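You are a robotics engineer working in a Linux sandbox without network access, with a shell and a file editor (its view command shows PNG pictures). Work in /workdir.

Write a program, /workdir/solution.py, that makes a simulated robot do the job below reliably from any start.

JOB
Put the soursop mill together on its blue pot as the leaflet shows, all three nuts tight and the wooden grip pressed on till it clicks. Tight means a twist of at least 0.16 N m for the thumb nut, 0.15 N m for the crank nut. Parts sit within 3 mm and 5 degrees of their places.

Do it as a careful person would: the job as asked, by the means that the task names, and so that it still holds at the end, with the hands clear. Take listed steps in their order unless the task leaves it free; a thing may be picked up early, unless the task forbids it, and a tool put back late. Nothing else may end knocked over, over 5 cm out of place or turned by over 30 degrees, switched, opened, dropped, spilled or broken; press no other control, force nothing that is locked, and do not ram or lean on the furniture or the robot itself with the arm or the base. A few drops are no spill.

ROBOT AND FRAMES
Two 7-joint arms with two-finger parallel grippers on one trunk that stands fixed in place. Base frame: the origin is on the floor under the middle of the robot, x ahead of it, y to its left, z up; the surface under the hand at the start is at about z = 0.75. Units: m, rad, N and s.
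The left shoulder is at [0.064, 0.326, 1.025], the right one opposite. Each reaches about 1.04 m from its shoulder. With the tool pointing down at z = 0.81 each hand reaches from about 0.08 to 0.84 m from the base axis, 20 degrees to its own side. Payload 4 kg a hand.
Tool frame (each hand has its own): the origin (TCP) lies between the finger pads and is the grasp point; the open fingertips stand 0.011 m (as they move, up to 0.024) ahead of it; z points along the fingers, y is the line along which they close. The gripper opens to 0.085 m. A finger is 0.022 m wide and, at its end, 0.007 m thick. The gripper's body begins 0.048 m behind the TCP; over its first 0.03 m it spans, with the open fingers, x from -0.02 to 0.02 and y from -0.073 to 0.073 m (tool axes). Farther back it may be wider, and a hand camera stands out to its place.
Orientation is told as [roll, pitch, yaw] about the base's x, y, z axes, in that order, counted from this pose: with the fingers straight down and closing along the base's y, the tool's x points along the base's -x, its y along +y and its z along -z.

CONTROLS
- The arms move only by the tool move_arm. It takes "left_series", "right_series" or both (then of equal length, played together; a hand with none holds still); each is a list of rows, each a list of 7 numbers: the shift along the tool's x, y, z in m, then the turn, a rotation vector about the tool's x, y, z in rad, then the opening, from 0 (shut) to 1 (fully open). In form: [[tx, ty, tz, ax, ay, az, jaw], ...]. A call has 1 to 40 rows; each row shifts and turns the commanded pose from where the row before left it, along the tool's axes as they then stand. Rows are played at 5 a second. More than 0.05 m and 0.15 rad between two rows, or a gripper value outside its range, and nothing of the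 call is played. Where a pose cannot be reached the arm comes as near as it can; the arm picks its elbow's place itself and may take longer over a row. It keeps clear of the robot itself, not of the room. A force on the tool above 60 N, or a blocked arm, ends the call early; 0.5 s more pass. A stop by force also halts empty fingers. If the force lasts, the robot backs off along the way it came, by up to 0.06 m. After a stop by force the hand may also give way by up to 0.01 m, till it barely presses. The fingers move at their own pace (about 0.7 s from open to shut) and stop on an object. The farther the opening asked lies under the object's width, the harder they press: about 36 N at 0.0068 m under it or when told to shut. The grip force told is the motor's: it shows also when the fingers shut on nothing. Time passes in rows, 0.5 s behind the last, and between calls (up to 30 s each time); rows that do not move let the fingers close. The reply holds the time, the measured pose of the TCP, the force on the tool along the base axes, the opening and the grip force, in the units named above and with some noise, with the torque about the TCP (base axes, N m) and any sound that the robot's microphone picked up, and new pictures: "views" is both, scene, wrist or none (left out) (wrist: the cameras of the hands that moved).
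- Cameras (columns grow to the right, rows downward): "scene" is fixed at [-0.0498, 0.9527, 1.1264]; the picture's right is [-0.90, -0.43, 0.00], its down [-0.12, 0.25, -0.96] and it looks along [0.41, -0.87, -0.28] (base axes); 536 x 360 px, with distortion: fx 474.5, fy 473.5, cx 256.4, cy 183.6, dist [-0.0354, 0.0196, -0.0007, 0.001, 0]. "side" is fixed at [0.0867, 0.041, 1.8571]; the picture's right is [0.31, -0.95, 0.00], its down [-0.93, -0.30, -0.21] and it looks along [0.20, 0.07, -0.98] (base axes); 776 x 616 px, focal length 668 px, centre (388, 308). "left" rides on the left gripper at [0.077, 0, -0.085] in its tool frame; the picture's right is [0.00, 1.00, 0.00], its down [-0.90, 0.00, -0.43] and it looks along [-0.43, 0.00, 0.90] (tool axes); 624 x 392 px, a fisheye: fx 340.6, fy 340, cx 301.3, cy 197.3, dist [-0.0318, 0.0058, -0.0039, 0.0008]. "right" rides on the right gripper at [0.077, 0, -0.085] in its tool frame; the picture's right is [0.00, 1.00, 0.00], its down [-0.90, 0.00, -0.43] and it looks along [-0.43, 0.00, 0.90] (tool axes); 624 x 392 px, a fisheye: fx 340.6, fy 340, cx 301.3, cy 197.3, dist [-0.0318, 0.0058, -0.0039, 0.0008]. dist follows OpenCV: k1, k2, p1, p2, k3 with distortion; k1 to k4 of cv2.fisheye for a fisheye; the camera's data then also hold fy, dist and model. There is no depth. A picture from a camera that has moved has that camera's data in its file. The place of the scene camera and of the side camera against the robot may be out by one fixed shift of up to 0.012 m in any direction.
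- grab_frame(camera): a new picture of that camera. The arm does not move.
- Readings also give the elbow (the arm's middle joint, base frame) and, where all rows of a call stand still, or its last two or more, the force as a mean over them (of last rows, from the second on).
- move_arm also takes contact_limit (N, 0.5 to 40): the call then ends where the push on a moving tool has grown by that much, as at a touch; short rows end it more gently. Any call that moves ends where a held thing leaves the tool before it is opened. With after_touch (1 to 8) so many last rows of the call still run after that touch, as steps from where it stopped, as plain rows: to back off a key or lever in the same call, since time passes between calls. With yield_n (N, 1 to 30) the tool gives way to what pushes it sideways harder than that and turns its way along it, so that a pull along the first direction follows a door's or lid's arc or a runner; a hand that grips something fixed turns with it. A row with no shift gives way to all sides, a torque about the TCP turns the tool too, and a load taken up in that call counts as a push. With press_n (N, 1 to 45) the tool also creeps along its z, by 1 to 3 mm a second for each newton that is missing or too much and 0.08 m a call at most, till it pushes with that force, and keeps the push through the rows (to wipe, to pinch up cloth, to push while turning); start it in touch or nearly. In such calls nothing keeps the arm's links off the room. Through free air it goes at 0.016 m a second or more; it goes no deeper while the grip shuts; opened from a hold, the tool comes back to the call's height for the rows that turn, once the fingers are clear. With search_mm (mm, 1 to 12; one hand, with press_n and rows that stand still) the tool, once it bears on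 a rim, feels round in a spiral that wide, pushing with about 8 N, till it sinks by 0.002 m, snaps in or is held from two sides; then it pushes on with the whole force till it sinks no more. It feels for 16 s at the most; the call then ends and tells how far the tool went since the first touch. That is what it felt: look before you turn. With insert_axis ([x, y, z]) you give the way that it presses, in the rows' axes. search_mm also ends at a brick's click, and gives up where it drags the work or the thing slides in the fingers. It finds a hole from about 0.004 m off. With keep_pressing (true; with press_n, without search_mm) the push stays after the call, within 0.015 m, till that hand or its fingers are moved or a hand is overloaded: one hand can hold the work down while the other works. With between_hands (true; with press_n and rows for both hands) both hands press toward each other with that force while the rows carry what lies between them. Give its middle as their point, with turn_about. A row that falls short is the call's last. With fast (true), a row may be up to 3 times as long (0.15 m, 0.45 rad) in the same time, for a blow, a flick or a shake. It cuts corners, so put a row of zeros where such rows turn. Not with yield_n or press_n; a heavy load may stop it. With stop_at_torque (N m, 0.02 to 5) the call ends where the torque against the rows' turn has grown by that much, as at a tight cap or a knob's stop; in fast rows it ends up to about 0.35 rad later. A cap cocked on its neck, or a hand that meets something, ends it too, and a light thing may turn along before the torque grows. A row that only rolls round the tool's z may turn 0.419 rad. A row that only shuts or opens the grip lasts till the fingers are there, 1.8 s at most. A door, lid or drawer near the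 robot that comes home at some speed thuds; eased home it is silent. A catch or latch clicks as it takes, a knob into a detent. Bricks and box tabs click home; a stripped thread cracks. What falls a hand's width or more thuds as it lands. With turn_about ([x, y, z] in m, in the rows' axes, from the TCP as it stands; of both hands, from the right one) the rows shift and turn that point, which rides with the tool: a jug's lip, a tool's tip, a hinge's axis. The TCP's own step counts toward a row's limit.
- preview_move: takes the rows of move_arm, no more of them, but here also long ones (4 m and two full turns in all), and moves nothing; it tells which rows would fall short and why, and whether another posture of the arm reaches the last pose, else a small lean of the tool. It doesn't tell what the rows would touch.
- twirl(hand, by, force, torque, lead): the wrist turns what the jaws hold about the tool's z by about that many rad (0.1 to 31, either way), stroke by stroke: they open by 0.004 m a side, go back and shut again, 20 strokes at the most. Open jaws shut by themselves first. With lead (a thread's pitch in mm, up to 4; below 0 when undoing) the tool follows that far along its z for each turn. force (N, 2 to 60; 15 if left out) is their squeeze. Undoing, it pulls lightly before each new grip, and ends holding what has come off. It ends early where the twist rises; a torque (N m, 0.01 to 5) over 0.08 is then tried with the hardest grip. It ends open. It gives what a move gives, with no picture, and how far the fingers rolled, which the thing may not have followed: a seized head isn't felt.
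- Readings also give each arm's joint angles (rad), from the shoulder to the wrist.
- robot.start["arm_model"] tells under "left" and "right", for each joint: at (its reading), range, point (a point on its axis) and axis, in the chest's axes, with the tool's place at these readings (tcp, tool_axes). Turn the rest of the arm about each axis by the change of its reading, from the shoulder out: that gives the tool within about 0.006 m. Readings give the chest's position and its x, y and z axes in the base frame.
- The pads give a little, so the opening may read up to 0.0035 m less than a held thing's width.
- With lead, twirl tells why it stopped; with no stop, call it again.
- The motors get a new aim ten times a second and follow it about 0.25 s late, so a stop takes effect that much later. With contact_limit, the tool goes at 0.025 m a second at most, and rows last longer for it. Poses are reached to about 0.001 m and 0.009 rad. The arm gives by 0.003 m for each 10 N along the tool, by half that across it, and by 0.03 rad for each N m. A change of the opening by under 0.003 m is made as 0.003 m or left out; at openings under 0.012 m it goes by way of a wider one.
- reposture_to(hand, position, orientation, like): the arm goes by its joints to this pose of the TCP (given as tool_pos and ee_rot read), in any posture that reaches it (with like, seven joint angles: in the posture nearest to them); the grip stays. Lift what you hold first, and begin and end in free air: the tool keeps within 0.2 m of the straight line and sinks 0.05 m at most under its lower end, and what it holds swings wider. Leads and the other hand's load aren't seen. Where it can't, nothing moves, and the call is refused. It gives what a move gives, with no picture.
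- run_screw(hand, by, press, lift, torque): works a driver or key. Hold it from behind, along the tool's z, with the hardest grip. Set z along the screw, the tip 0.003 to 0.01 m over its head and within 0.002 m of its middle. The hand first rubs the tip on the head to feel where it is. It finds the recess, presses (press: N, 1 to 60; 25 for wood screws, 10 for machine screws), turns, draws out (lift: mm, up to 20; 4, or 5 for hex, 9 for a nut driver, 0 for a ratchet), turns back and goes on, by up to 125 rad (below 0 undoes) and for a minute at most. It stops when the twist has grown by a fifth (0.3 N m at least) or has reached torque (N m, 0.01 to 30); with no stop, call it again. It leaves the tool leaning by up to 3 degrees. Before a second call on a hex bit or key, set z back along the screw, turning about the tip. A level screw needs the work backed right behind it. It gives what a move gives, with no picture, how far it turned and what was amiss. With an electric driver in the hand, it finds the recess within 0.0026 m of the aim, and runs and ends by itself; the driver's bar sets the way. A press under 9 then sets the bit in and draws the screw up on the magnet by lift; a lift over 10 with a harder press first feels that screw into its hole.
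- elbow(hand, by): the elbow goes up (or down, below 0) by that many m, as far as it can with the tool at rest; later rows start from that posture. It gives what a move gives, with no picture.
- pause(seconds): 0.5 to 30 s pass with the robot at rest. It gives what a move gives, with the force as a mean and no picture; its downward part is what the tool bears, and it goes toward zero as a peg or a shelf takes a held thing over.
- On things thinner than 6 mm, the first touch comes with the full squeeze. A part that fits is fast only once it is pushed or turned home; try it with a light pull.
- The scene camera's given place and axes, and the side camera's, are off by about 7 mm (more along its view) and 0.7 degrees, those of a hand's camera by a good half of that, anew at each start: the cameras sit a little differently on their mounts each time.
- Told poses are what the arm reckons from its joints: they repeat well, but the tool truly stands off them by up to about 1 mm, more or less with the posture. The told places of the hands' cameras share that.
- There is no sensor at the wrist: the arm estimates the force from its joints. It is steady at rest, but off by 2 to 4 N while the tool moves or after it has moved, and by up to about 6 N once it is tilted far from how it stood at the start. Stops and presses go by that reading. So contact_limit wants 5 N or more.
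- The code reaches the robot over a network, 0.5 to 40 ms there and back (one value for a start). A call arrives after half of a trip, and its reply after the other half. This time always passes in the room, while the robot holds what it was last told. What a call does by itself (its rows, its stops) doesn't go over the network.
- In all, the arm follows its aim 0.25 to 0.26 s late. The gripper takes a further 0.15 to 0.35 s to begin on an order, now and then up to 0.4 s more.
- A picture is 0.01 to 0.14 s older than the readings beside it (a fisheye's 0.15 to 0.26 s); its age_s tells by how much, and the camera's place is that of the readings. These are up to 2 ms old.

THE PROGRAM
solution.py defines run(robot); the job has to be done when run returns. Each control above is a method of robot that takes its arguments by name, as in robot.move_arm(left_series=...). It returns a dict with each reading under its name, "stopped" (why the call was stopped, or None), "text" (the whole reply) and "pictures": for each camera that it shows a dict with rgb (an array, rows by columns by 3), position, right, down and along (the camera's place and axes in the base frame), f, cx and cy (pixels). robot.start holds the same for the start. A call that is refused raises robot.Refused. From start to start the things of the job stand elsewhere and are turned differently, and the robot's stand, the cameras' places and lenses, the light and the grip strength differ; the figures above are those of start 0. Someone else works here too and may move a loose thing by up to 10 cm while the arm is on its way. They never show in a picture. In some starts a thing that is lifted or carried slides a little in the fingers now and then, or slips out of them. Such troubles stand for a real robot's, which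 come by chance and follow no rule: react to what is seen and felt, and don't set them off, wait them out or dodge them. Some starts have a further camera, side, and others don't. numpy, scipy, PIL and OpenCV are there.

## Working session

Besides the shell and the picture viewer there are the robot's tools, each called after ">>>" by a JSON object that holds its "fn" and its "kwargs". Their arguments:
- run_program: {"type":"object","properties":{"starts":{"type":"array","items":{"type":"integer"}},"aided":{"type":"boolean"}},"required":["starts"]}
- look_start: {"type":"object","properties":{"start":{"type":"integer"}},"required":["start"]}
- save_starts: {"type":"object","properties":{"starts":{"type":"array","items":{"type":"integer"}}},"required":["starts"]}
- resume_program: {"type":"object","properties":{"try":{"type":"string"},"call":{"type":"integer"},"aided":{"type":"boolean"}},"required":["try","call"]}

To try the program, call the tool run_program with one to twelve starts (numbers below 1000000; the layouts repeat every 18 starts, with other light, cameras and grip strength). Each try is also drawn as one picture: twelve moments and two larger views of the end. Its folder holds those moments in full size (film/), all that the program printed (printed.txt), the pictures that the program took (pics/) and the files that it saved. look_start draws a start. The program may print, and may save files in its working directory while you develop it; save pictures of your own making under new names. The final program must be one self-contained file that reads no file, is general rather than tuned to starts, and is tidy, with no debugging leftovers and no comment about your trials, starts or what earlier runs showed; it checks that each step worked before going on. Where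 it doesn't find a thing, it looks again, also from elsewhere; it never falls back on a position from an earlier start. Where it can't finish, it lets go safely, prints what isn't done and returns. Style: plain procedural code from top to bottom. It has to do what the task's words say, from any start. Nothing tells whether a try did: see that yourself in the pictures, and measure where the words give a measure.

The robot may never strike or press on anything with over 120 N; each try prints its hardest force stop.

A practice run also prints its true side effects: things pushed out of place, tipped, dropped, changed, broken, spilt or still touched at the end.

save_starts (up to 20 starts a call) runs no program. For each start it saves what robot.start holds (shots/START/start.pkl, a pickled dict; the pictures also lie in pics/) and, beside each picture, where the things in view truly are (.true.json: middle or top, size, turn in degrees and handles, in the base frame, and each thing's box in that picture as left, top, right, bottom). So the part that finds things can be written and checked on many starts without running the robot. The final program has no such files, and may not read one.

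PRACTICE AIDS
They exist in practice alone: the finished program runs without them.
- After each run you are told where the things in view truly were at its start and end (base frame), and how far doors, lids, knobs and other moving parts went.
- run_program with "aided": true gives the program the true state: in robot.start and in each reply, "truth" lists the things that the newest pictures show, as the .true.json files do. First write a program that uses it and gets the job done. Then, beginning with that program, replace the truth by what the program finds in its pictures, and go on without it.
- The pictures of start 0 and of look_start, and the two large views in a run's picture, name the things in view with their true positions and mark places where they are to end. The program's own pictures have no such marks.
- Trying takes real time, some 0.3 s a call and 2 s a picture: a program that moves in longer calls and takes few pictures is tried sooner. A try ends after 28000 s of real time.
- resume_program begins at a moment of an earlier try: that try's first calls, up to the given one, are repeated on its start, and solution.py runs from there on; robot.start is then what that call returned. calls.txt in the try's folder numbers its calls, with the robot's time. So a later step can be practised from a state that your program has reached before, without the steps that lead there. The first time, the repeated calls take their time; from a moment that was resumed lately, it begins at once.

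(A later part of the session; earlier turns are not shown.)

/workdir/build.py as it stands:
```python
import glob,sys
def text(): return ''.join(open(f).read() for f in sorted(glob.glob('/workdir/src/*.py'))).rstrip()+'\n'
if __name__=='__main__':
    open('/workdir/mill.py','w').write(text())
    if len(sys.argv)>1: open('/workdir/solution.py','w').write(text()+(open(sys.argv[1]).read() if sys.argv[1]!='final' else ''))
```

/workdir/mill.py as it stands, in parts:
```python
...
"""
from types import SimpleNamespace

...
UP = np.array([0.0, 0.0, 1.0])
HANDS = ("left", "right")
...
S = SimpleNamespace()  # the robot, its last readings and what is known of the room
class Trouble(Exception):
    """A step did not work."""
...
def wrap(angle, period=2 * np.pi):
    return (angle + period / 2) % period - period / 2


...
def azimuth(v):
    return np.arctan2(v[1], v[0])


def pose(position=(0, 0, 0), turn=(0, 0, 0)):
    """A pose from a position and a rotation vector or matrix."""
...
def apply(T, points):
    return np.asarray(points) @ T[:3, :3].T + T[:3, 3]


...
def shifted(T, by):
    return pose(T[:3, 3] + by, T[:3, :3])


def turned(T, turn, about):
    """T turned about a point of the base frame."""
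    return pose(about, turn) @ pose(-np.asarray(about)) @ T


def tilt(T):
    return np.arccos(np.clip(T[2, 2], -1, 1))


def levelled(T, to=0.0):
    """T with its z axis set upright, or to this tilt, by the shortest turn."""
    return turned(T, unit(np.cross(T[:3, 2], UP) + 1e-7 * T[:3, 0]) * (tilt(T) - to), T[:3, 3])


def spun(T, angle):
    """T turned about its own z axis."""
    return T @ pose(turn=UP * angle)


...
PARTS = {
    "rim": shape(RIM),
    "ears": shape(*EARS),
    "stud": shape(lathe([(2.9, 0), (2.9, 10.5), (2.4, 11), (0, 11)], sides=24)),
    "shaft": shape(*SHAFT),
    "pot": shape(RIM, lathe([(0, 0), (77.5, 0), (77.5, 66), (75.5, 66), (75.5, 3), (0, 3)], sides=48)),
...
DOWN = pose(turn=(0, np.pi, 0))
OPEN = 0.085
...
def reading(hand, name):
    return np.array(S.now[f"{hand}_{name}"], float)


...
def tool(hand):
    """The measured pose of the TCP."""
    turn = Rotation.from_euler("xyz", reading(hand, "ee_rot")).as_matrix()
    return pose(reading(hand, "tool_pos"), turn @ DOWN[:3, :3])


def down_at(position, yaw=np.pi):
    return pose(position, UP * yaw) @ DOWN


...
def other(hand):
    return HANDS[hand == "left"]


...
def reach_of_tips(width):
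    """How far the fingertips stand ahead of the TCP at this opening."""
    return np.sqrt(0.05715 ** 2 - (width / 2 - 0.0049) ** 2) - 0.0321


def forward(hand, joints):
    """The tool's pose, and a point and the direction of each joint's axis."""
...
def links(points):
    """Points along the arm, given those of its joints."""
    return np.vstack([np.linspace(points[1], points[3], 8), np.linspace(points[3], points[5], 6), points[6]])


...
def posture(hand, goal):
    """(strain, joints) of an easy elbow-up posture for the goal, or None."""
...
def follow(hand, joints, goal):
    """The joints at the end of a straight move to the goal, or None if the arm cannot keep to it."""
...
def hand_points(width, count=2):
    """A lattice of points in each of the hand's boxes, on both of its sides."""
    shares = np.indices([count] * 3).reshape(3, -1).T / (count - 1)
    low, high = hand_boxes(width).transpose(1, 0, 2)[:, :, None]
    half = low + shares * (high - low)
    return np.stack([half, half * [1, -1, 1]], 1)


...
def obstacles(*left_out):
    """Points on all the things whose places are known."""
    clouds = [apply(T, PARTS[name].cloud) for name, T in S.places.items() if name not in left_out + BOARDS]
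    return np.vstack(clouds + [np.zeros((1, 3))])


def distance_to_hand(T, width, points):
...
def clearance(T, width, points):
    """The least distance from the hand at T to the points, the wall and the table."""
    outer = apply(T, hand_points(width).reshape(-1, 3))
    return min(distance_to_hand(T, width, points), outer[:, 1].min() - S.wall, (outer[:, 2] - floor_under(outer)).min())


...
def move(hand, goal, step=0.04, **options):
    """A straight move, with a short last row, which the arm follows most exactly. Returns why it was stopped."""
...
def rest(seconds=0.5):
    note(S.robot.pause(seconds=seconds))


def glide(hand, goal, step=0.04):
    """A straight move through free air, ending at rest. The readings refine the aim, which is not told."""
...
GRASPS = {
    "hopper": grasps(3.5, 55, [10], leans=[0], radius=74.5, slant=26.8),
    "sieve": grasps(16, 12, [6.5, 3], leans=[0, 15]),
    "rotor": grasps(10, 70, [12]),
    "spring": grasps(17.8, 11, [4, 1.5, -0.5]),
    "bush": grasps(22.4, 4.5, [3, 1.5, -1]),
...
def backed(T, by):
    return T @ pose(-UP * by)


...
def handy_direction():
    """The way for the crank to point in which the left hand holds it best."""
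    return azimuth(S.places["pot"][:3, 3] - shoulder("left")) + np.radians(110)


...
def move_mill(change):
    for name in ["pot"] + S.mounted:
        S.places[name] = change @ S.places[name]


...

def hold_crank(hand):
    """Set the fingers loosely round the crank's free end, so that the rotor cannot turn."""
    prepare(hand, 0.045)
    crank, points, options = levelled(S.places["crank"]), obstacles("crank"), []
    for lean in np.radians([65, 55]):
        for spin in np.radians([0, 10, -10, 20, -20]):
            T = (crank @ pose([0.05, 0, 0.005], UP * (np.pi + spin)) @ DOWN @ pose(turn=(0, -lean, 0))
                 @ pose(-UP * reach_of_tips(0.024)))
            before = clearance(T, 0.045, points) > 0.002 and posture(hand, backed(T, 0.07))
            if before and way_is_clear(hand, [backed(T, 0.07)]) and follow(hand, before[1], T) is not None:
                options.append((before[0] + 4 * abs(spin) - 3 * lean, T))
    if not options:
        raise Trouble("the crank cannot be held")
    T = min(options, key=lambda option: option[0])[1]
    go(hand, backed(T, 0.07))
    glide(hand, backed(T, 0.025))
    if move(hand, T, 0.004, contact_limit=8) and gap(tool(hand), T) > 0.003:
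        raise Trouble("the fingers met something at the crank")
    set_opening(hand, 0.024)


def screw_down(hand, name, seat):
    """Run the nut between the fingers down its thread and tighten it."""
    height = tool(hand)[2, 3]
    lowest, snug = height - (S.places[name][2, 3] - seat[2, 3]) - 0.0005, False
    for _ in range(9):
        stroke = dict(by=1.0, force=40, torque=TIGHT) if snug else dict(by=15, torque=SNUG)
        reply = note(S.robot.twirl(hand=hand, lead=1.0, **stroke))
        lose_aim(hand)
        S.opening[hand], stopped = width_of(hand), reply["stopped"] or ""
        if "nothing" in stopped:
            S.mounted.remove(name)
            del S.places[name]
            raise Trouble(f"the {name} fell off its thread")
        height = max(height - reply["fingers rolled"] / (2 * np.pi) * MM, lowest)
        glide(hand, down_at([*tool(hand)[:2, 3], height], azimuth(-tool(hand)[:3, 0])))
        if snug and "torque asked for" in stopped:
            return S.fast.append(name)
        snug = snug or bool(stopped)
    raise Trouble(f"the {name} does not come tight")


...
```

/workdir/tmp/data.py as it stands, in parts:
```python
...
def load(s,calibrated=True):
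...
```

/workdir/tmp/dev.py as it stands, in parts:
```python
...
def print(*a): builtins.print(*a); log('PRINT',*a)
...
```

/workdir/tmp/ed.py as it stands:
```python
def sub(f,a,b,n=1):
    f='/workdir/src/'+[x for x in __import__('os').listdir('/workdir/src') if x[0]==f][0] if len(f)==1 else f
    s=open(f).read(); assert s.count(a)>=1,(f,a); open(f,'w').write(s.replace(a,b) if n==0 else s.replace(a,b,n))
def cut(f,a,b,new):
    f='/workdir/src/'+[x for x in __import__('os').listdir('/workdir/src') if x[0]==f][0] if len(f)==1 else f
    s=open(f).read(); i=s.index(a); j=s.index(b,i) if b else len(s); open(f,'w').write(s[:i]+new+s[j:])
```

```bash
cd /workdir && cat src/i_grasp* src/c_parts*
```

```text
# ---------------------------------------------------------------- taking and letting go

def grasps(width, z, depths, x=0.0, spins=range(0, 360, 15), leans=range(0, 91, 15), radius=0.0, slant=0.0, cost=0.0):
    """Ways to close the fingers on a point of a part (mm, degrees), with the tips a depth beyond it."""
    found = []
    for spin in np.radians(spins):
        point = pose([x * MM, 0, z * MM], UP * spin) @ pose([0, radius * MM, 0], [-np.radians(slant), 0, 0]) @ DOWN
        for lean in np.radians(sorted({*leans, *-np.array(leans)})):
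            for depth in depths:
                G = point @ pose(turn=(0, lean, 0)) @ pose(UP * (depth * MM - reach_of_tips(width * MM)))
                found.append(SimpleNamespace(pose=G, width=width * MM, cost=cost + 0.1 * (depths[0] - depth)))
    return found


GRASPS = {
    "hopper": grasps(3.5, 55, [10], leans=[0], radius=74.5, slant=26.8),
    "sieve": grasps(16, 12, [6.5, 3], leans=[0, 15]),
    "rotor": grasps(10, 70, [12]),
    "spring": grasps(17.8, 11, [4, 1.5, -0.5]),
    "bush": grasps(22.4, 4.5, [3, 1.5, -1]),
    "bar": grasps(23.7, 3, [2.5, 1.2], spins=[0, 180], leans=[0, 15]),
    "first thumb nut": grasps(25, 10.7, [5.5, 3.5, 1]),
    "crank": [grasp for x in (10, 22, 34) for grasp in grasps(20.8, 6, [4.5, 2, 0], x, [0, 180], [0, 15, 30], cost=x / 50)]
    + [grasp for slant in (90, -90) for grasp in grasps(12, 6, [5, 2], 25, [0, 180], [0, 15], slant=slant)]
    + grasps(8, 23, [2, 0.5], PIN / MM, [90, 270], [45, 60], cost=1),
    "crank nut": grasps(28.6, 9, [5, 3, 1]),
    "grip": grasps(26.8, 31, [8, 5, 2]),
}
GRASPS["second thumb nut"] = GRASPS["first thumb nut"]


def backed(T, by):
    return T @ pose(-UP * by)


def opening_for(name, T, grasp, points):
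    """The widest opening, up to 10 mm a side, at which the fingers fit round the part at T, or None."""
    goal = T @ grasp.pose
    if clearance(goal, grasp.width, np.zeros((1, 3))) < 1.0 * MM:
        return None
    own = apply(T, PARTS[name].cloud)
    for room in (0.02, 0.013, 0.008):
        width = min(grasp.width + room, OPEN)
        if all(clearance(backed(goal, by), width, points) > 1.0 * MM
               and distance_to_hand(backed(goal, by), width, np.r_[own, points]) > 2 * MM for by in (0, 0.02, 0.04, 0.07)):
            if distance_to_hand(goal, grasp.width, points) > 2 * MM:
                return width
    return None


def best_goal(hand, name, grasp, width, goals, rise, margin=0.0):
    """Of the (cost, pose) goals for a held part, the one that the hand reaches best; None if there is none."""
    points, best, back = obstacles(name), (np.inf, None), inv(grasp)
    for cost, goal in sorted(((c + 0.3 * abs(azimuth((T @ back)[:3, 0])), T) for c, T in goals), key=lambda g: g[0]):
        T = goal @ back
        if best[0] < cost + 0.3:
            break
        if in_reach(hand, T) and min(clearance(shifted(T, UP * up), width + 0.008, points) for up in (0.002 - margin, 0.02, 0.05)) > margin:
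            high = posture(hand, shifted(T, UP * rise))
            if high and cost + high[0] < best[0] and follow(hand, high[1], T) is not None:
                best = (cost + high[0], goal)
    return best[1]


def plan_pick(hand, name, goals, rise, most_lean):
    """(grasp, opening) by which the hand can take the part and also bring it to one of the goals, or None.

    At the goal the hand may lean by most_lean degrees.
    """
    T, points, best = S.places[name], obstacles(name), None
    options = []
    for grasp in GRASPS[name] if goals else ():
        here, lean = T @ grasp.pose, np.pi - tilt(goals[0][1] @ grasp.pose)
        if lean < np.radians(most_lean + 1) and here[2, 2] < -0.45 and in_reach(hand, here):
            options.append((grasp.cost + 2 * lean + 0.5 * (np.pi - tilt(here)) + 0.15 * abs(azimuth(here[:3, 0])), grasp))
    for cost, grasp in sorted(options, key=lambda option: option[0]):
        if best and best[0] <= cost + 0.1:
            break
        opening = opening_for(name, T, grasp, points)
        high = opening and posture(hand, backed(T @ grasp.pose, 0.06))
        if not high or follow(hand, high[1], T @ grasp.pose) is None:
            continue
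        cost += 0.5 * high[0] + 40 * (grasp.width + 0.02 - opening)
        if (best is None or cost < best[0]) and best_goal(hand, name, inv(grasp.pose), grasp.width, goals, rise, 1.5 * MM) is not None:
            best = (cost, grasp, opening)
    return best and best[1:]


def free_places(name, hands, T):
    """(cost, pose)s, 3 mm up, at which the part can be put down tilted as at T, with room around it, for these hands."""
    part, points = PARTS[name], obstacles(name)
    outline = (part.cloud - part.middle) @ T[:3, :3].T
    radius = np.linalg.norm(outline[:, :2], axis=1).max()
    cells = cells_at(TABLE)[::6, ::6][ndimage.distance_transform_edt(S.table)[::6, ::6] * CELL > radius + 0.03]
    cells[:, 2] = floor_under(cells, radius + 0.012)
    low, tall = (cKDTree(points[(points[:, 2] > z) & (points[:, 2] < 0.95), :2]).query(cells[:, :2])[0] - radius
                 for z in (0, TABLE + 0.055))
    room = np.minimum(np.minimum(low, tall / 2), (cells[:, 1] - S.wall) / 3.5)
    costs = 2 * np.linalg.norm(cells - apply(T, part.middle), axis=1) - 30 * np.minimum(room, 0.065)
    for hand in hands:
        costs += 15 * np.maximum(np.abs(np.linalg.norm(cells[:, :2] - shoulder(hand)[:2], axis=1) - 0.47) - 0.08, 0)
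    costs += 20 * np.maximum(0.42 - cells[:, 0], 0) * (tilt(T) > 0.5)
    costs[(room < 0.02) | (cells[:, 2] != floor_under(cells, -radius - 0.006))] = np.inf
    places = []
    while len(places) < 60 and np.isfinite(costs).any():
        cost, cell = costs.min(), cells[costs.argmin()]
        for spin in np.arange(12) * np.pi / 6:
            place = pose(cell + UP * (0.003 - outline[:, 2].min()), UP * spin) @ pose(turn=T[:3, :3]) @ pose(-part.middle)
            places.append((cost - 2 * place[:2, 2] @ unit(EASY[:2] - cell[:2]), place))
        costs[np.linalg.norm(cells - cell, axis=1) < 0.07] = np.inf
    return places


def seen_in_hand(name, start, view, slides=(0,)):
    """How the view shows the part to sit in the fingers, how well that fits, and how many pixels it is from start."""
    own = SimpleNamespace(**{**vars(view), "pose": inv(view.tool) @ view.pose})
    slack = [0.0005 + 0.003 * abs(view.tool[2, 0]), 0.0005, 0.003, 0.01, 0.05 if PARTS[name].radius > 0.035 else 0.01, 0.01]
    found = [fit(name, shifted(start, UP * slide), [own], slack, (8, 6, 4, 3, 2, 1.5, 1, 1), about=inv(start)[:3, 3])
             for slide in slides]
    seen = max(found, key=lambda T: match(name, T, [own]) + 0.05 * (T is found[0]))
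    here, there = (project(own, apply(T, PARTS[name].cloud)) for T in (seen, start))
    return seen, match(name, seen, [own]), np.linalg.norm(here - there, axis=1).max()


def inspect(hand, view):
    """Allow for a slide of the held part since it was last seen; returns whether it still sits well."""
    load = S.held[hand]
    seen, score, pixels = seen_in_hand(load.name, load.seen, view, (0, 0.004, 0.008))
    if pixels > 4:
        load.pose, load.seen = seen @ inv(load.seen) @ load.pose, seen
    return score > 0.25 and pixels < 25


def take(hand, name, grasp, opening):
    """Close the fingers on the part and lift it."""
    park(other(hand))
    prepare(hand, opening)
    T = S.places[name]
    goal = T @ grasp.pose
    back = next((by for by in (0.04, 0.055, 0.07) if way_is_clear(hand, [backed(goal, by)])), 0.085)
    go(hand, backed(goal, back))
    views = painted_out([look(hand)], name)
    seen = fit(name, T, views, [0.004, 0.004, 0.0002, 0.003, 0.003, 0.01], (6, 4, 3, 2, 1.5, 1))
    if gap(seen, T) > (0.003 if tilt(T) < 1 else 0.005) or match(name, seen, views) < 0.2:
        raise Trouble(f"the {name} is no longer where it was")
    glide(hand, backed(goal, 0.022))
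    if move(hand, goal, 0.004, contact_limit=8) and gap(tool(hand), goal) > 0.0015:
        raise Trouble(f"the fingers met something at the {name}")
    width = set_opening(hand, 0)
    if abs(width - grasp.width) > min(3 * MM, 0.7 * grasp.width):
        raise Trouble(f"the fingers missed the {name}")
    held = inv(tool(hand)) @ S.places.pop(name)
    held[1, 3] = inv(grasp.pose)[1, 3]
    S.held[hand] = SimpleNamespace(name=name, pose=held, width=width, seen=seen_in_hand(name, held, look(hand))[0])
    below = obstacles()
    below = below[np.linalg.norm(below[:, :2] - T[:2, 3], axis=1) < PARTS[name].radius]
    rise = max(0.05, below[:, 2].max(initial=0) - T[2, 3] + 0.02)
    play(hand, [shifted(goal, UP * up) for up in (0.002, 0.005, 0.01, 0.016)])
    glide(hand, shifted(goal, UP * rise), 0.02)


def carrying(hand, T):
    """The tool's pose at which the held part is at T."""
    return T @ inv(S.held[hand].pose)


def lower(hand, goal, step=0.0015, limit=6):
    """Bring the held part down until it bears; returns how far above the goal that is."""
    move(hand, carrying(hand, shifted(goal, -UP * 0.002)), step, contact_limit=limit)
    return (tool(hand) @ S.held[hand].pose)[2, 3] - goal[2, 3]


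def let_go(hand, room=0.01):
    """Open the fingers a little and draw them back."""
    S.held[hand] = None
    set_opening(hand, width_of(hand) + room)
    move(hand, backed(S.aim[hand], 0.01), 0.005)
    move(hand, backed(S.aim[hand], 0.04), 0.02)
    rest()
    if gap(tool(hand), S.aim[hand]) > 0.003:
        lose_aim(hand)


def set_down(hand, places):
    """Put the held part down at one of the free places."""
    load = S.held[hand]
    goal = best_goal(hand, load.name, load.pose, load.width, places, 0.05)
    if goal is None:
        raise Trouble(f"no place to set the {load.name} down")
    go(hand, carrying(hand, shifted(goal, UP * 0.05)))
    inspect(hand, look(hand))
    glide(hand, carrying(hand, shifted(goal, UP * 0.016)), 0.015)
    lower(hand, shifted(goal, -UP * 0.008), 0.002)
    S.places[load.name] = shifted(goal, -UP * 0.003)
    let_go(hand)


def rearrange(hand, name):
    """Stand the part where the hand can take it well, else lay it there, else move a neighbour."""
    for thing in [name] + neighbours(name, 0.04):
        T = S.places[thing]
        attitudes = [T] if thing == "rotor" and tilt(T) < 1 else [levelled(T), levelled(T, min(tilt(T), np.pi / 2))]
        for carrier in (hand, other(hand)):
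            for attitude in attitudes:
                places = free_places(thing, {hand, carrier}, attitude)
                plan = plan_pick(carrier, thing, places, 0.05, 60)
                if plan:
                    take(carrier, thing, *plan)
                    return set_down(carrier, places)
    raise Trouble(f"there is no way to take the {name}")


def fetch(hand, name, goals, rise):
    """Take the part in a way that suits its goals. One that is tipped, hemmed in or too far is put elsewhere first."""
    for _ in range(5):
        locate(hand, name)
        upright = tilt(S.places[name]) < np.radians({"sieve": 25, "rotor": 50, "crank": 12}.get(name, 8))
        if upright and name not in ("sieve", "rotor", "crank"):
            S.places[name] = levelled(S.places[name])
        plan = upright and plan_pick(hand, name, goals, rise, 0 if "nut" in name else 30)
        if plan:
            return take(hand, name, *plan)
        rearrange(hand, name)
    raise Trouble(f"the {name} could not be taken upright")


def stand_up(name):
    """Stand up a round part that lies on its side, before anything sets it rolling; returns whether it stood."""
    if name not in S.places or tilt(S.places[name]) > 1:
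        locate("right", name)
    if tilt(S.places[name]) < 1:
        return True
    rearrange("right", name)
    return False


# ---------------------------------------------------------------- the parts, upright, with the origin under their middle

def ring(r, z, x=0.0):
    """The mouth of a hole in a flat face."""
    return lathe([(r, z + 0.02), (0, z + 0.02)], x, sides=32)


def paddle(start):
    a, z = np.radians(start + np.linspace(0, 108.7, 13)), np.linspace(0, 21.8, 13)
    return loft([np.c_[r * np.cos(a), r * np.sin(a), z + up] for r, up in ((9, 0), (46, 0), (46, 2), (9, 2), (9, 0))],
                closed=False)


RIM = lathe(arc(77.2, 67.7, 2.35, -90, 270, 17), sides=72)
SHAFT = [lathe([(0, 3), (3.5, 3), (3.5, 14.6), (10, 14.6), (10, 24.5), (5, 24.5), (5, 79.7), (0, 79.7)], sides=24),
         box(-3.45, 3.45, -3.45, 3.45, 79.7, 91.2), lathe([(3, 91.2), (3, 101), (2, 102), (0, 102)], sides=16)]
STUD, PIN = 0.0899, 0.0555
EARS = [skin for x in (-1, 1) for skin in (
    box(91.2 * x - 11.1, 91.2 * x + 11.1, -11.5, 11.5, 61.2, 65.2),
    lathe([(2.9, 65.2), (2.9, 82), (2.4, 82.5), (0, 82.5)], x * STUD / MM, sides=16))]

PARTS = {
    "rim": shape(RIM),
    "ears": shape(*EARS),
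    "stud": shape(lathe([(2.9, 0), (2.9, 10.5), (2.4, 11), (0, 11)], sides=24)),
    "shaft": shape(*SHAFT),
    "pot": shape(RIM, lathe([(0, 0), (77.5, 0), (77.5, 66), (75.5, 66), (75.5, 3), (0, 3)], sides=48)),
    "hopper": shape(*EARS, lathe([(43.8, 0), (55, 0), (55, 13), (71, 13), (74, 20), (83.6, 20), (83.6, 21.5), (58.3, 21.5),
                                  (81.7, 65.5), (78.5, 65.5), (52.5, 14), (52.5, 3), (43.8, 3), (43.8, 0)], sides=64)),
    "leaflet": shape(loft([[(x, y, z) for y in np.linspace(210, -210, 15)]
                           for x, z in [*np.linspace((-97, 1), (56, 265), 14), (96, 0)]], closed=False)),
    "left board": shape(loft([[(x, y, 8) for y in np.linspace(134, -134, 6)] for x in np.linspace(-154, 154, 6)], closed=False)),
    "stands": shape(lathe([(8, 8), (8, 29), (4, 29), (4, 8)], 85, -70, 16), lathe([(4, 8), (4, 17.5), (0, 17.5)], -40, -30, 16),
                    box(-60, -20, 84, 92, 8, 18), box(-60, -20, 46, 54, 8, 18),
                    box(-135, -85, 56, 64, 8, 18), box(-135, -85, -64, -56, 8, 18)),
    "sieve": shape(lathe([(0, 0), (51, 0), (51, 3), (8, 3)], sides=48), ring(45.8, 3),
                   telling(lathe([(8, 3), (8, 19), (5.2, 19), (3.9, 17.5), (3.9, 6), (0, 6)], sides=24))),
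    "rotor": shape(paddle(0), paddle(180), *SHAFT),
    "spring": shape(lathe([(6.8, 0), (8.4, 0), (8.4, 21.5), (6.8, 21.5), (6.8, 0)], sides=24)),
    "bush": shape(lathe([(5.7, 0), (11.2, 0), (11.2, 9.1), (5.7, 9.1), (5.7, 0)])),
    "bar": shape(box(-102.6, 102.6, -11.85, 11.85, 0, 6), ring(5.8, 6), ring(3.7, 6, 89.9), ring(3.7, 6, -89.9)),
    "first thumb nut": shape(lathe([(3.4, 0), (7, 0), (7, 5.5), (12.5, 5.5), (12.5, 16), (3.4, 16), (3.4, 0)])),
    "crank": shape(prism(arc(57.5, 0, 9.8, -90, 90, 13) + arc(-7.1, 6.2, 3.6, 90, 180, 5) + arc(-7.1, -6.2, 3.6, 180, 270, 5),
                         0, 12), telling(box(-3.9, 3.9, -3.9, 3.9, 12, 12.02)), box(-3.9, 3.9, -3.9, 3.9, -0.02, 0),
                   telling(lathe([(4, 12), (4, 28.5), (2.5, 30), (0, 30)], PIN / MM, sides=20))),
    "crank nut": shape(lathe([(0, 9), (3.4, 9), (3.4, 0), (7.5, 0), (7.5, 5.3), (14.6, 5.3, 1.8), (14.6, 12.6, 1.8),
                              (13, 16, 1.8), (0, 18)], sides=48, lobes=6)),
    "grip": shape(lathe([(0, 5), (4, 5), (4, 0), (9.7, 0), (10.7, 1), (10.7, 20), (13.4, 28.8), (12.9, 36.9), (5.7, 41.7),
                         (0, 42)])),
}
PARTS["second thumb nut"], PARTS["right board"] = PARTS["first thumb nut"], PARTS["left board"]


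SEATS = {  # in the leaflet's order: the hand that mounts a part, what it sits on, and where on that (mm)
    "hopper": ("left", "pot", (0, 0, 50)),
    "sieve": ("left", "hopper", (0, 0, 3.5)),
    "rotor": ("right", "sieve", (0, 0, 6)),
    "spring": ("right", "rotor", (0, 0, 24.5)),
    "bush": ("right", "rotor", (0, 0, 46)),
    "bar": ("right", "hopper", (0, 0, 65.3)),
    "first thumb nut": ("left", "hopper", (STUD / MM, 0, 71.4)),
    "second thumb nut": ("left", "hopper", (-STUD / MM, 0, 71.4)),
    "crank": ("right", "rotor", (0, 0, 79.7)),
    "crank nut": ("right", "crank", (0, 0, 12)),
    "grip": ("right", "crank", (PIN / MM, 0, 12)),
}
```

```bash
cd /workdir && ls runs | tail -20; grep STATE runs/036*/log.txt | cut -c1-230; grep -h "STATE paddle\|STATE touch" runs/034*/log.txt; grep -n "def best_spin" -A14 src/e_fit.py; cat tmp/p5.py | head -40; cat tmp/sum.py
```

```text
027_start57
028_start49
029_start57
030_start57
031_start45
031_start49
032_start49
033_start49
034_start58
034_start59
034_start60
034_start61
034_start62
034_start63
034_start64
034_start65
034_start66
034_start67
035_start60
036_start60
[718 1622s] STATE start N+211 off 0 hop 68 [528. 104.] rotor 72/t1 crank 72/t6/z903 R [459.4 149.5 818.5] F [ 1.  -2.5  0.4] w85.1
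[721 1625s] STATE press 0 N+212 off -1 hop 68 [528. 104.] rotor 72/t2 crank 71/t6/z903 R [459.6 149.6 818.1] F [ 0.9 -2.7  2.3] w85.1
[724 1627s] STATE press 1 N+211 off 0 hop 68 [528. 104.] rotor 71/t2 crank 71/t6/z903 R [459.9 149.7 817.6] F [ 1.5 -2.3  3.9] w85.1
[727 1629s] STATE press 2 N+211 off 0 hop 68 [528. 104.] rotor 71/t2 crank 71/t6/z903 R [460.1 149.7 817.4] F [ 1.4 -2.6  5.1] w85.1
[730 1631s] STATE press 3 N+211 off 0 hop 68 [528. 104.] rotor 71/t2 crank 71/t6/z903 R [460.3 150.1 817.1] F [ 1.2 -2.4  6.3] w85.1
[733 1633s] STATE press 4 N+212 off -1 hop 68 [528. 104.] rotor 71/t2 crank 70/t6/z903 R [460.6 150.5 816.8] F [ 1.5 -2.4  8.9] w85.8
[736 1635s] STATE press 5 N+211 off 0 hop 68 [528. 104.] rotor 70/t2 crank 70/t6/z903 R [460.8 150.6 816.6] F [ 1.5 -2.6  9.9] w85.8
[739 1637s] STATE press 6 N+211 off -1 hop 68 [528. 104.] rotor 70/t3 crank 69/t6/z903 R [461.1 151.  816.3] F [ 1.1 -2.8 12.5] w85.8
[743 1686s] STATE {'by': 7.5, 'torque': 0.1} rolled 430  N-78 off 0 hop 68 [527. 104.] rotor 69/t3 crank 69/t3/z905 R [461.3 151.6 816.1] F [ 1.8 -2.  11.9] w85.8
[747 1703s] STATE {'by': 3, 'torque': 0.1} rolled 73 STOP N+9 off 0 hop 68 [527. 104.] rotor 71/t3 crank 71/t3/z905 R [461.1 151.2 816. ] F [ 1.6 -2.5 12.4] w85.8
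[751 1724s] STATE {'by': 2.0, 'torque': 0.28, 'force': 40} rolled 11 STOP N+23 off -1 hop 67 [527. 103.] rotor 68/t3 crank 67/t3/z905 R [460.7 152.3 816.2] F [ 1.6  0.3 11.7] w85.8
[755 1746s] STATE {'by': 1.0, 'torque': 0.28, 'force': 40} rolled 8 STOP N+26 off -1 hop 67 [527. 103.] rotor 68/t3 crank 67/t3/z905 R [460.4 152.4 816.1] F [ 2.  -0.4  9.7] w85.8
[759 1761s] STATE {'by': 1.0, 'torque': 0.35, 'force': 40} rolled 7 STOP N+34 off -1 hop 66 [526. 101.] rotor 64/t3 crank 63/t3/z905 R [460.1 152.5 816. ] F [ 1.8  0.6 10.3] w85.8
[871 1761s] STATE paddle 6.0 (0.034, 70, 28, 1)
[877 1774s] STATE touch [-0.9  0.4 -2.3] [-0.8 -0.2  0.9]
[694 1463s] STATE paddle 5.9 (0.034, 70, 28, 1)
[700 1477s] STATE touch [-0.3  0.6 -1.3] [ 0.6 -1.5 -0.4]
[935 1830s] STATE paddle 5.7 (0.038, 70, 28, 1)
[941 1844s] STATE touch [-0.2  0.1 -2. ] [-0.1 -2.8 -1.2]
[988 2151s] STATE paddle 5.3 (0.034, 250, 28, -1)
[994 2169s] STATE touch [ 0.5 -0.7  1.1] [-2.2 -1.   0.4]
[995 2169s] STATE paddle held | N+1 off 7 hop 51 rotor -127/t2 crank 60/t2/z904 nut z911 F [ 3.3 -1.9  1. ]
[784 1835s] STATE paddle 6.1 (0.034, 250, 28, -1)
[790 1847s] STATE touch [0.6 0.2 0.8] [-0.7 -1.2  1.3]
[791 1847s] STATE paddle held | N+218 off 8 hop -113 rotor 66/t0 crank 74/t0/z904 nut z910 F [ 0.  -0.3  0.1]
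[769 1824s] STATE paddle 5.3 (0.034, 70, 28, 1)
[776 1841s] STATE touch [-0.   1.2  1.4] [-2.  -1.4  3.4]
[777 1841s] STATE paddle held | N+214 off 8 hop -121 rotor 56/t0 crank 64/t0/z904 nut z910 F [ 0.1  2.6 -2.4]
37:def best_spin(name, T, views, hiding, most=24):
38-    """T, turned about its own z axis by up to so many degrees, as suits the views best."""
39-    return max((spun(T, angle) for angle in np.radians(np.arange(-most, most + 1, 2))),
40-               key=lambda T: match(name, T, views, hiding, 2.5))
41-
42-
43-def fit_mount(hand, T, views):
44-    """Fit the camera's place on the hand, and the pot's pose, to views of the pot's rim from several sides."""
45-    rim, mount = PARTS["rim"], S.mount[hand]
46-    stiffness = 1 / np.array([0.05, 0.05, 0.001] + [0.006] * 3 + [0.01] * 3) ** 2
47-    for spread in (10, 8, 8, 6, 5, 4, 3, 2, 2, 1.5, 1, 1):
48-        H, b = np.diag(stiffness), -stiffness * np.r_[0, 0, T[2, 3] - TABLE, mount[:3, 3], turn_of(mount)]
49-        for view in views:
50-            view.pose = view.tool @ CAMERA @ mount
51-            index, weights = contour(rim, T, view, 400)
from c3 import *
import mill, collections
def setup(s,upto):
    P,C,full,where=pickle.load(open(f'prep{s}.pkl','rb')); st=pickle.load(open(RUNS[s]+'/cp_end.pkl','rb'))[1]; vars(S).update(st)
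    S.places=dict(full); S.mounted=[]; S.wrong=[]
    S.places,S.table,S.wall=dict(full),*pickle.load(open(f'table{s}.pkl','rb'))[1:]
    for n in SEATS:
        if len(WAYS[n][2])==1 or n=='crank nut': S.places[n]=spun(S.places[n],azimuth(S.places[n][2,:2]))
    for n in SEATS:
        if n==upto: break
        S.places[n]=ways_to_sit(n,seat_of(n))[0][1]; S.mounted.append(n)
    return C
def show(T): return f'{(T[:3,3]*1000).round(0)} tilt {np.degrees(tilt(T)):.1f}@{np.degrees(azimuth(T[:3,2])):.0f} yaw {np.degrees(azimuth(T[:3,0])):.1f}'
if __name__=='__main__':
  for a in sys.argv[1:]:
    s,n=a.split(':'); s=int(s); C=setup(s,n); hand=SEATS[n][0]
    print('==',s,n,show(S.places[n]),'mid',(middle_of(n)*1000).round(),'true',C[n]['centre'],C[n]['tilt'],'wall',round(S.wall,3),'pot',S.places['pot'][:2,3].round(3),'near',neighbours(n,0.04), 'misfit',round(misfit(n,S.places[n])*1000,1))
    T,points=S.places[n],obstacles(n); why=collections.Counter(); places=free_places(hand,n)
    for g in GRASPS[n]:
        goal=T@g.pose
        if goal[2,2]>-0.45: why['flat']+=1; continue
        if clearance(goal,g.width,np.zeros((1,3)))<MM: why['floor/wall']+=1; continue
        op=opening_for(n,T,g,points)
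        if not op:
            why['opening' if opening_for(n,T,g,np.zeros((1,3))) is None else next((k for k in S.places if k!=n and k not in BOARDS and opening_for(n,T,g,apply(S.places[k],PARTS[k].cloud)) is None),'?')]+=1; continue
        h=posture(hand,backed(goal,0.06))
        if not h or follow(hand,h[1],goal) is None: why['reach']+=1; continue
        why[f'ok{np.degrees(g.lean):.0f}']+=1
    print(dict(why))
    print('in board',(apply(inv(S.places['right board']),middle_of(n))*1000).round())
# compact digest of run logs: python3 tmp/sum.py 016 [parts...]
import sys,glob,re,numpy as np
def nums(s): return np.array([float(x) for x in re.findall(r'-?\d+\.?\d*',s)])
for d in sorted(glob.glob('/workdir/runs/'+sys.argv[1]+'*')):
    out=[]; cur=''; ref=None; part=''
    for l in open(d+'/log.txt'):
        c=l[1:l.index(' ')] if l.startswith('[') else ''; b=l[l.index(']')+1:].strip() if l.startswith('[') else ''
        if b.startswith('CHECKPOINT'):
            n=b.split()[1]; ref=None; k=n.partition('_')[2]
            if k and k==part: cur+=f' |{c}'
            else: out.append(cur); cur=f' {n[:14]}:'; part=k
        elif b.startswith('recognise'):
            m=re.match(r'recognise (.*?) \[.*?\] (\S+) .*tilt (\S+)@.*?(TRUE-ME (\[.*\]) tilt (\d+))?( yaw \S+)?$',b)
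            if m and (m[1].replace(' ','_')==part or not part):
                t=re.search(r'TRUE-ME (\[.*\]) tilt (\d+)',b); e=np.linalg.norm(nums(t[1])) if t else 0
                cur+=f' R{m[2][1:]}'+(f't{float(m[3]):.0f}' if float(m[3])>3 else '')+(f'(e{e:.0f})' if e>2 else '')+(f'(T{t[2]})' if t and abs(int(t[2])-float(m[3]))>5 else '')
        elif b.startswith('take '): m=re.search(r'lean (\d+) tooltilt (\d+)',b); cur+=f' take{c}'+(f'/L{m[1]}' if m[1]!='0' else '')
        elif b.startswith('taken'):
            v=nums(b); cur+=f'(off {v[2]:.1f},{v[4]:.1f})' if abs(v[2])>1 or abs(v[4])>1.2 else ''
        elif b.startswith('SLIDE'): cur+=' '+b
        elif b.startswith('set_down'): cur+=' down'; ref=None
        elif b.startswith('lower'):
            v=nums(b[b.index('short'):]); cur+=f' {v[0]:.1f}'+('' if ref is None else f'@{v[1]-ref[0]:.1f},{v[2]-ref[1]:.1f}'); ref=v[1:3] if ref is None else ref
        elif b.startswith('twirl '):
            v=re.search(r'rolled: (\S+)',b); cur+=f' tw{float(v[1]):.1f}'+'!'*('torque asked' in b)+'?'*('nothing' in b or 'too hard' in b) if v else ' tw?'
        elif b.startswith('inhand'):
            v=nums(b[b.index('score'):]); cur+=f' h{v[0]:.1f}/{v[1]:.0f}' if (v[0]<0.35 or (v[1]>3 and 'take' not in cur[-12:])) else ''
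        elif b.startswith('onseat'):
            v=nums(b[b.index('score'):]); cur+=f' S{v[0]:.2f}'+(f'({np.hypot(v[1],v[2]):.1f},{v[3]:.1f},t{v[4]:.0f})' if v[0]>0.25 else '')
        elif b.startswith(('FENCE','STRADDLE','PRESSED','TURN','DETOUR')): cur+=' '+b[:13]
        elif b.startswith('stock'): cur+=' STOCK'
        elif b.startswith('FIND MILL'): cur+=' FINDMILL'
        elif b.startswith('PRINT'): cur+=f' <{c} {b[b.find(":")+2:][:60]}>'
        elif b.startswith('REFUSED'): cur+=' REFUSED'
        if 'heard' in b: cur+=f' *{c}'+re.search(r'heard: (\w+)',b)[1]
    print(d.split('/')[-1])
    for o in out+[cur]:
        if o and (len(sys.argv)<3 or any(a in o[:20] for a in sys.argv[2:])): print(o[:420])
```

```bash
cd /workdir && cat > tmp/e1.py <<'EOF'
from ed import *
cut('j','def hold_crank','def screw_down','''def on_paddles(rotor):
    """Poses of the open hand, leaning outwards, at which one fingertip stands on a paddle of the rotor."""
    for radius, angle, lean, side in product((0.034, 0.038), np.radians([40, 50, 60, 70, 220, 230, 240, 250]),
                                             np.radians([25, 28, 31]), (1, -1)):
        height = 0.0036 + 0.0218 * (angle % np.pi + 0.011 / radius) / np.radians(108.7)
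        tip = spun(spun(rotor, angle) @ pose([radius, 0, height], (0, lean, 0)), side * np.pi / 2) @ DOWN
        yield tip @ pose([0, -side * (OPEN / 2 + 0.0035), -reach_of_tips(OPEN)])


def plan_hold(hand):
    """The pose at which the hand holds the rotor and leaves the other room to turn the crank nut, or None."""
    rotor, width = levelled(S.places["rotor"]), GRASPS["crank nut"][0].width
    turning = down_at(rotor[:3, 3] + UP * (0.0967 + reach_of_tips(width)))
    swept = np.vstack([apply(spun(turning, a), hand_points(0.044, 4).reshape(-1, 3)) for a in np.radians(range(0, 360, 10))])
    points, options = np.r_[obstacles("rotor"), apply(rotor, PARTS["shaft"].cloud)], []
    for T in on_paddles(rotor):
        room = min(distance_to_hand(T, OPEN, swept), *(clearance(backed(T, by), OPEN, points) for by in (0, 0.02, 0.04)))
        before = room > 0.002 and posture(hand, backed(T, 0.08))
        if before and follow(hand, before[1], T) is not None:
            options.append((0.003 * before[0] - room, T))
    return min(options, key=lambda option: option[0])[1] if options else None


def hold_rotor(hand, T):
    """Set a fingertip on a paddle and press on it, so that the rotor cannot turn."""
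    glide(hand, shifted(backed(T, 0.004), UP * 0.003), 0.015)
    free = reading(hand, "wrist_force")[2]
    move(hand, shifted(T, -UP * 0.007), 0.001, contact_limit=6)
    for _ in range(7):
        rest()
        if reading(hand, "wrist_force")[2] - free > 11:
            return
        move(hand, shifted(S.aim[hand], -UP * 0.002), 0.001)
    if tool(hand)[2, 3] < T[2, 3] - 0.008:
        raise Trouble("the finger found no hold on the rotor")


''')
sub('a','from types import','from itertools import product\nfrom types import')
EOF
PYTHONPATH=tmp python3 tmp/e1.py && python3 build.py && cat > tmp/q1.py <<'EOF'
import sys,glob,json,pickle; sys.path.insert(0,'/workdir')
from mill import *
st=pickle.load(open('/workdir/runs/034_start60/cp_near.pkl','rb'))[1]; vars(S).update(st)
pots=[]
for f in sorted(glob.glob('/workdir/shots/*/pics/*scene.true.json')+glob.glob('/workdir/shots/*/*scene.true.json')):
    j=json.load(open(f)); L=j if isinstance(j,list) else j.get('things',[])
    for t in L:
        if t['name']=='enamel catch pot': pots.append((f.split('/')[3],t.get('centre',t.get('middle'))))
print(len(pots)); 
base=dict(S.places); seen=set()
for s,c in pots:
    if int(s)%18 in seen: continue
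    seen.add(int(s)%18)
    S.places=dict(base); move_mill(pose([c[0]-base['pot'][0,3],c[1]-base['pot'][1,3],0]))
    move_mill(turned(np.eye(4),UP*wrap(handy_direction()-azimuth(S.places['crank'][:3,0])),S.places['pot'][:3,3]))
    for k in ('grip','left board','right board','stands'): S.places.pop(k,None)
    S.places['leaflet']=shifted(base['leaflet'],[c[0]-base['pot'][0,3],c[1]-base['pot'][1,3],0])
    out=f'{s} {np.round(c[:2],3)}'
    for hand in HANDS:
        T=plan_hold(hand)
        if T is None: out+=f' | {hand} none'; continue
        p=posture(hand,T) or posture(hand,backed(T,0.08))
        q=posture(other(hand),down_at(S.places['rotor'][:3,3]+UP*0.12))
        a,b=links(forward(hand,p[1])[1]),links(forward(other(hand),q[1])[1])
        out+=f' | {hand} strain {p[0]:.2f} az {np.degrees(azimuth(-T[:3,2])):.0f} lean {np.degrees(np.pi-tilt(T)):.0f} arms {np.linalg.norm(a[:,None]-b,axis=2).min():.3f}'
    print(out)
EOF
ls shots | head -30 | tr '\n' ' '; ls shots/0 shots/0/pics 2>/dev/null | head; python3 tmp/q1.py
```

```text
0 1 10 11 12 13 14 15 16 17 2 3 4 5 6 7 8 9 shots/0:
pics
start.pkl

shots/0/pics:
000_left.json
000_left.png
000_left.true.json
000_right.json
000_right.png
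18
0 [0.479 0.113] | left strain 0.92 az 142 lean 25 arms 0.190 | right strain 0.28 az 152 lean 28 arms 0.184
1 [0.512 0.049] | left strain 1.35 az 138 lean 25 arms 0.190 | right strain 0.29 az 148 lean 28 arms 0.179
10 [0.444 0.064] | left strain 1.39 az 135 lean 25 arms 0.190 | right strain 0.22 az -35 lean 28 arms 0.197
11 [0.458 0.059] | left strain 1.01 az 135 lean 25 arms 0.191 | right strain 0.21 az -35 lean 28 arms 0.197
12 [0.397 0.047] | left strain 0.03 az -50 lean 25 arms 0.042 | right strain 0.24 az -40 lean 28 arms 0.197
13 [0.405 0.134] | left strain 0.00 az -30 lean 28 arms 0.023 | right strain 0.22 az -30 lean 28 arms 0.197
14 [0.496 0.053] | left strain 1.35 az 137 lean 25 arms 0.191 | right strain 0.20 az -33 lean 28 arms 0.197
15 [ 0.567 -0.018] | left strain 1.12 az 135 lean 25 arms 0.190 | right strain 0.32 az 145 lean 28 arms 0.148
16 [0.588 0.017] | left strain 1.13 az 139 lean 25 arms 0.190 | right strain 0.31 az 149 lean 28 arms 0.158
17 [0.638 0.035] | left strain 0.80 az 143 lean 25 arms 0.190 | right strain 0.30 az 153 lean 28 arms 0.151
2 [0.589 0.036] | left strain 1.19 az 141 lean 25 arms 0.190 | right strain 0.30 az 151 lean 28 arms 0.164
3 [0.501 0.085] | left strain 1.23 az 141 lean 25 arms 0.191 | right strain 0.29 az 151 lean 28 arms 0.191
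4 [0.49  0.031] | left strain 1.37 az 135 lean 25 arms 0.190 | right strain 0.20 az -35 lean 28 arms 0.197
5 [0.539 0.138] | left strain 1.34 az 148 lean 25 arms 0.191 | right strain 0.28 az 158 lean 28 arms 0.193
6 [0.529 0.101] | left strain 1.37 az 144 lean 25 arms 0.190 | right strain 0.29 az 154 lean 28 arms 0.194
7 [ 0.604 -0.033] | left strain 0.76 az 136 lean 25 arms 0.190 | right strain 0.32 az 146 lean 28 arms 0.134
8 [0.557 0.14 ] | left strain 1.35 az 149 lean 25 arms 0.190 | right strain 0.28 az 159 lean 28 arms 0.194
9 [0.379 0.042] | left strain 0.00 az -42 lean 28 arms 0.043 | right strain 0.26 az -42 lean 28 arms 0.197
```

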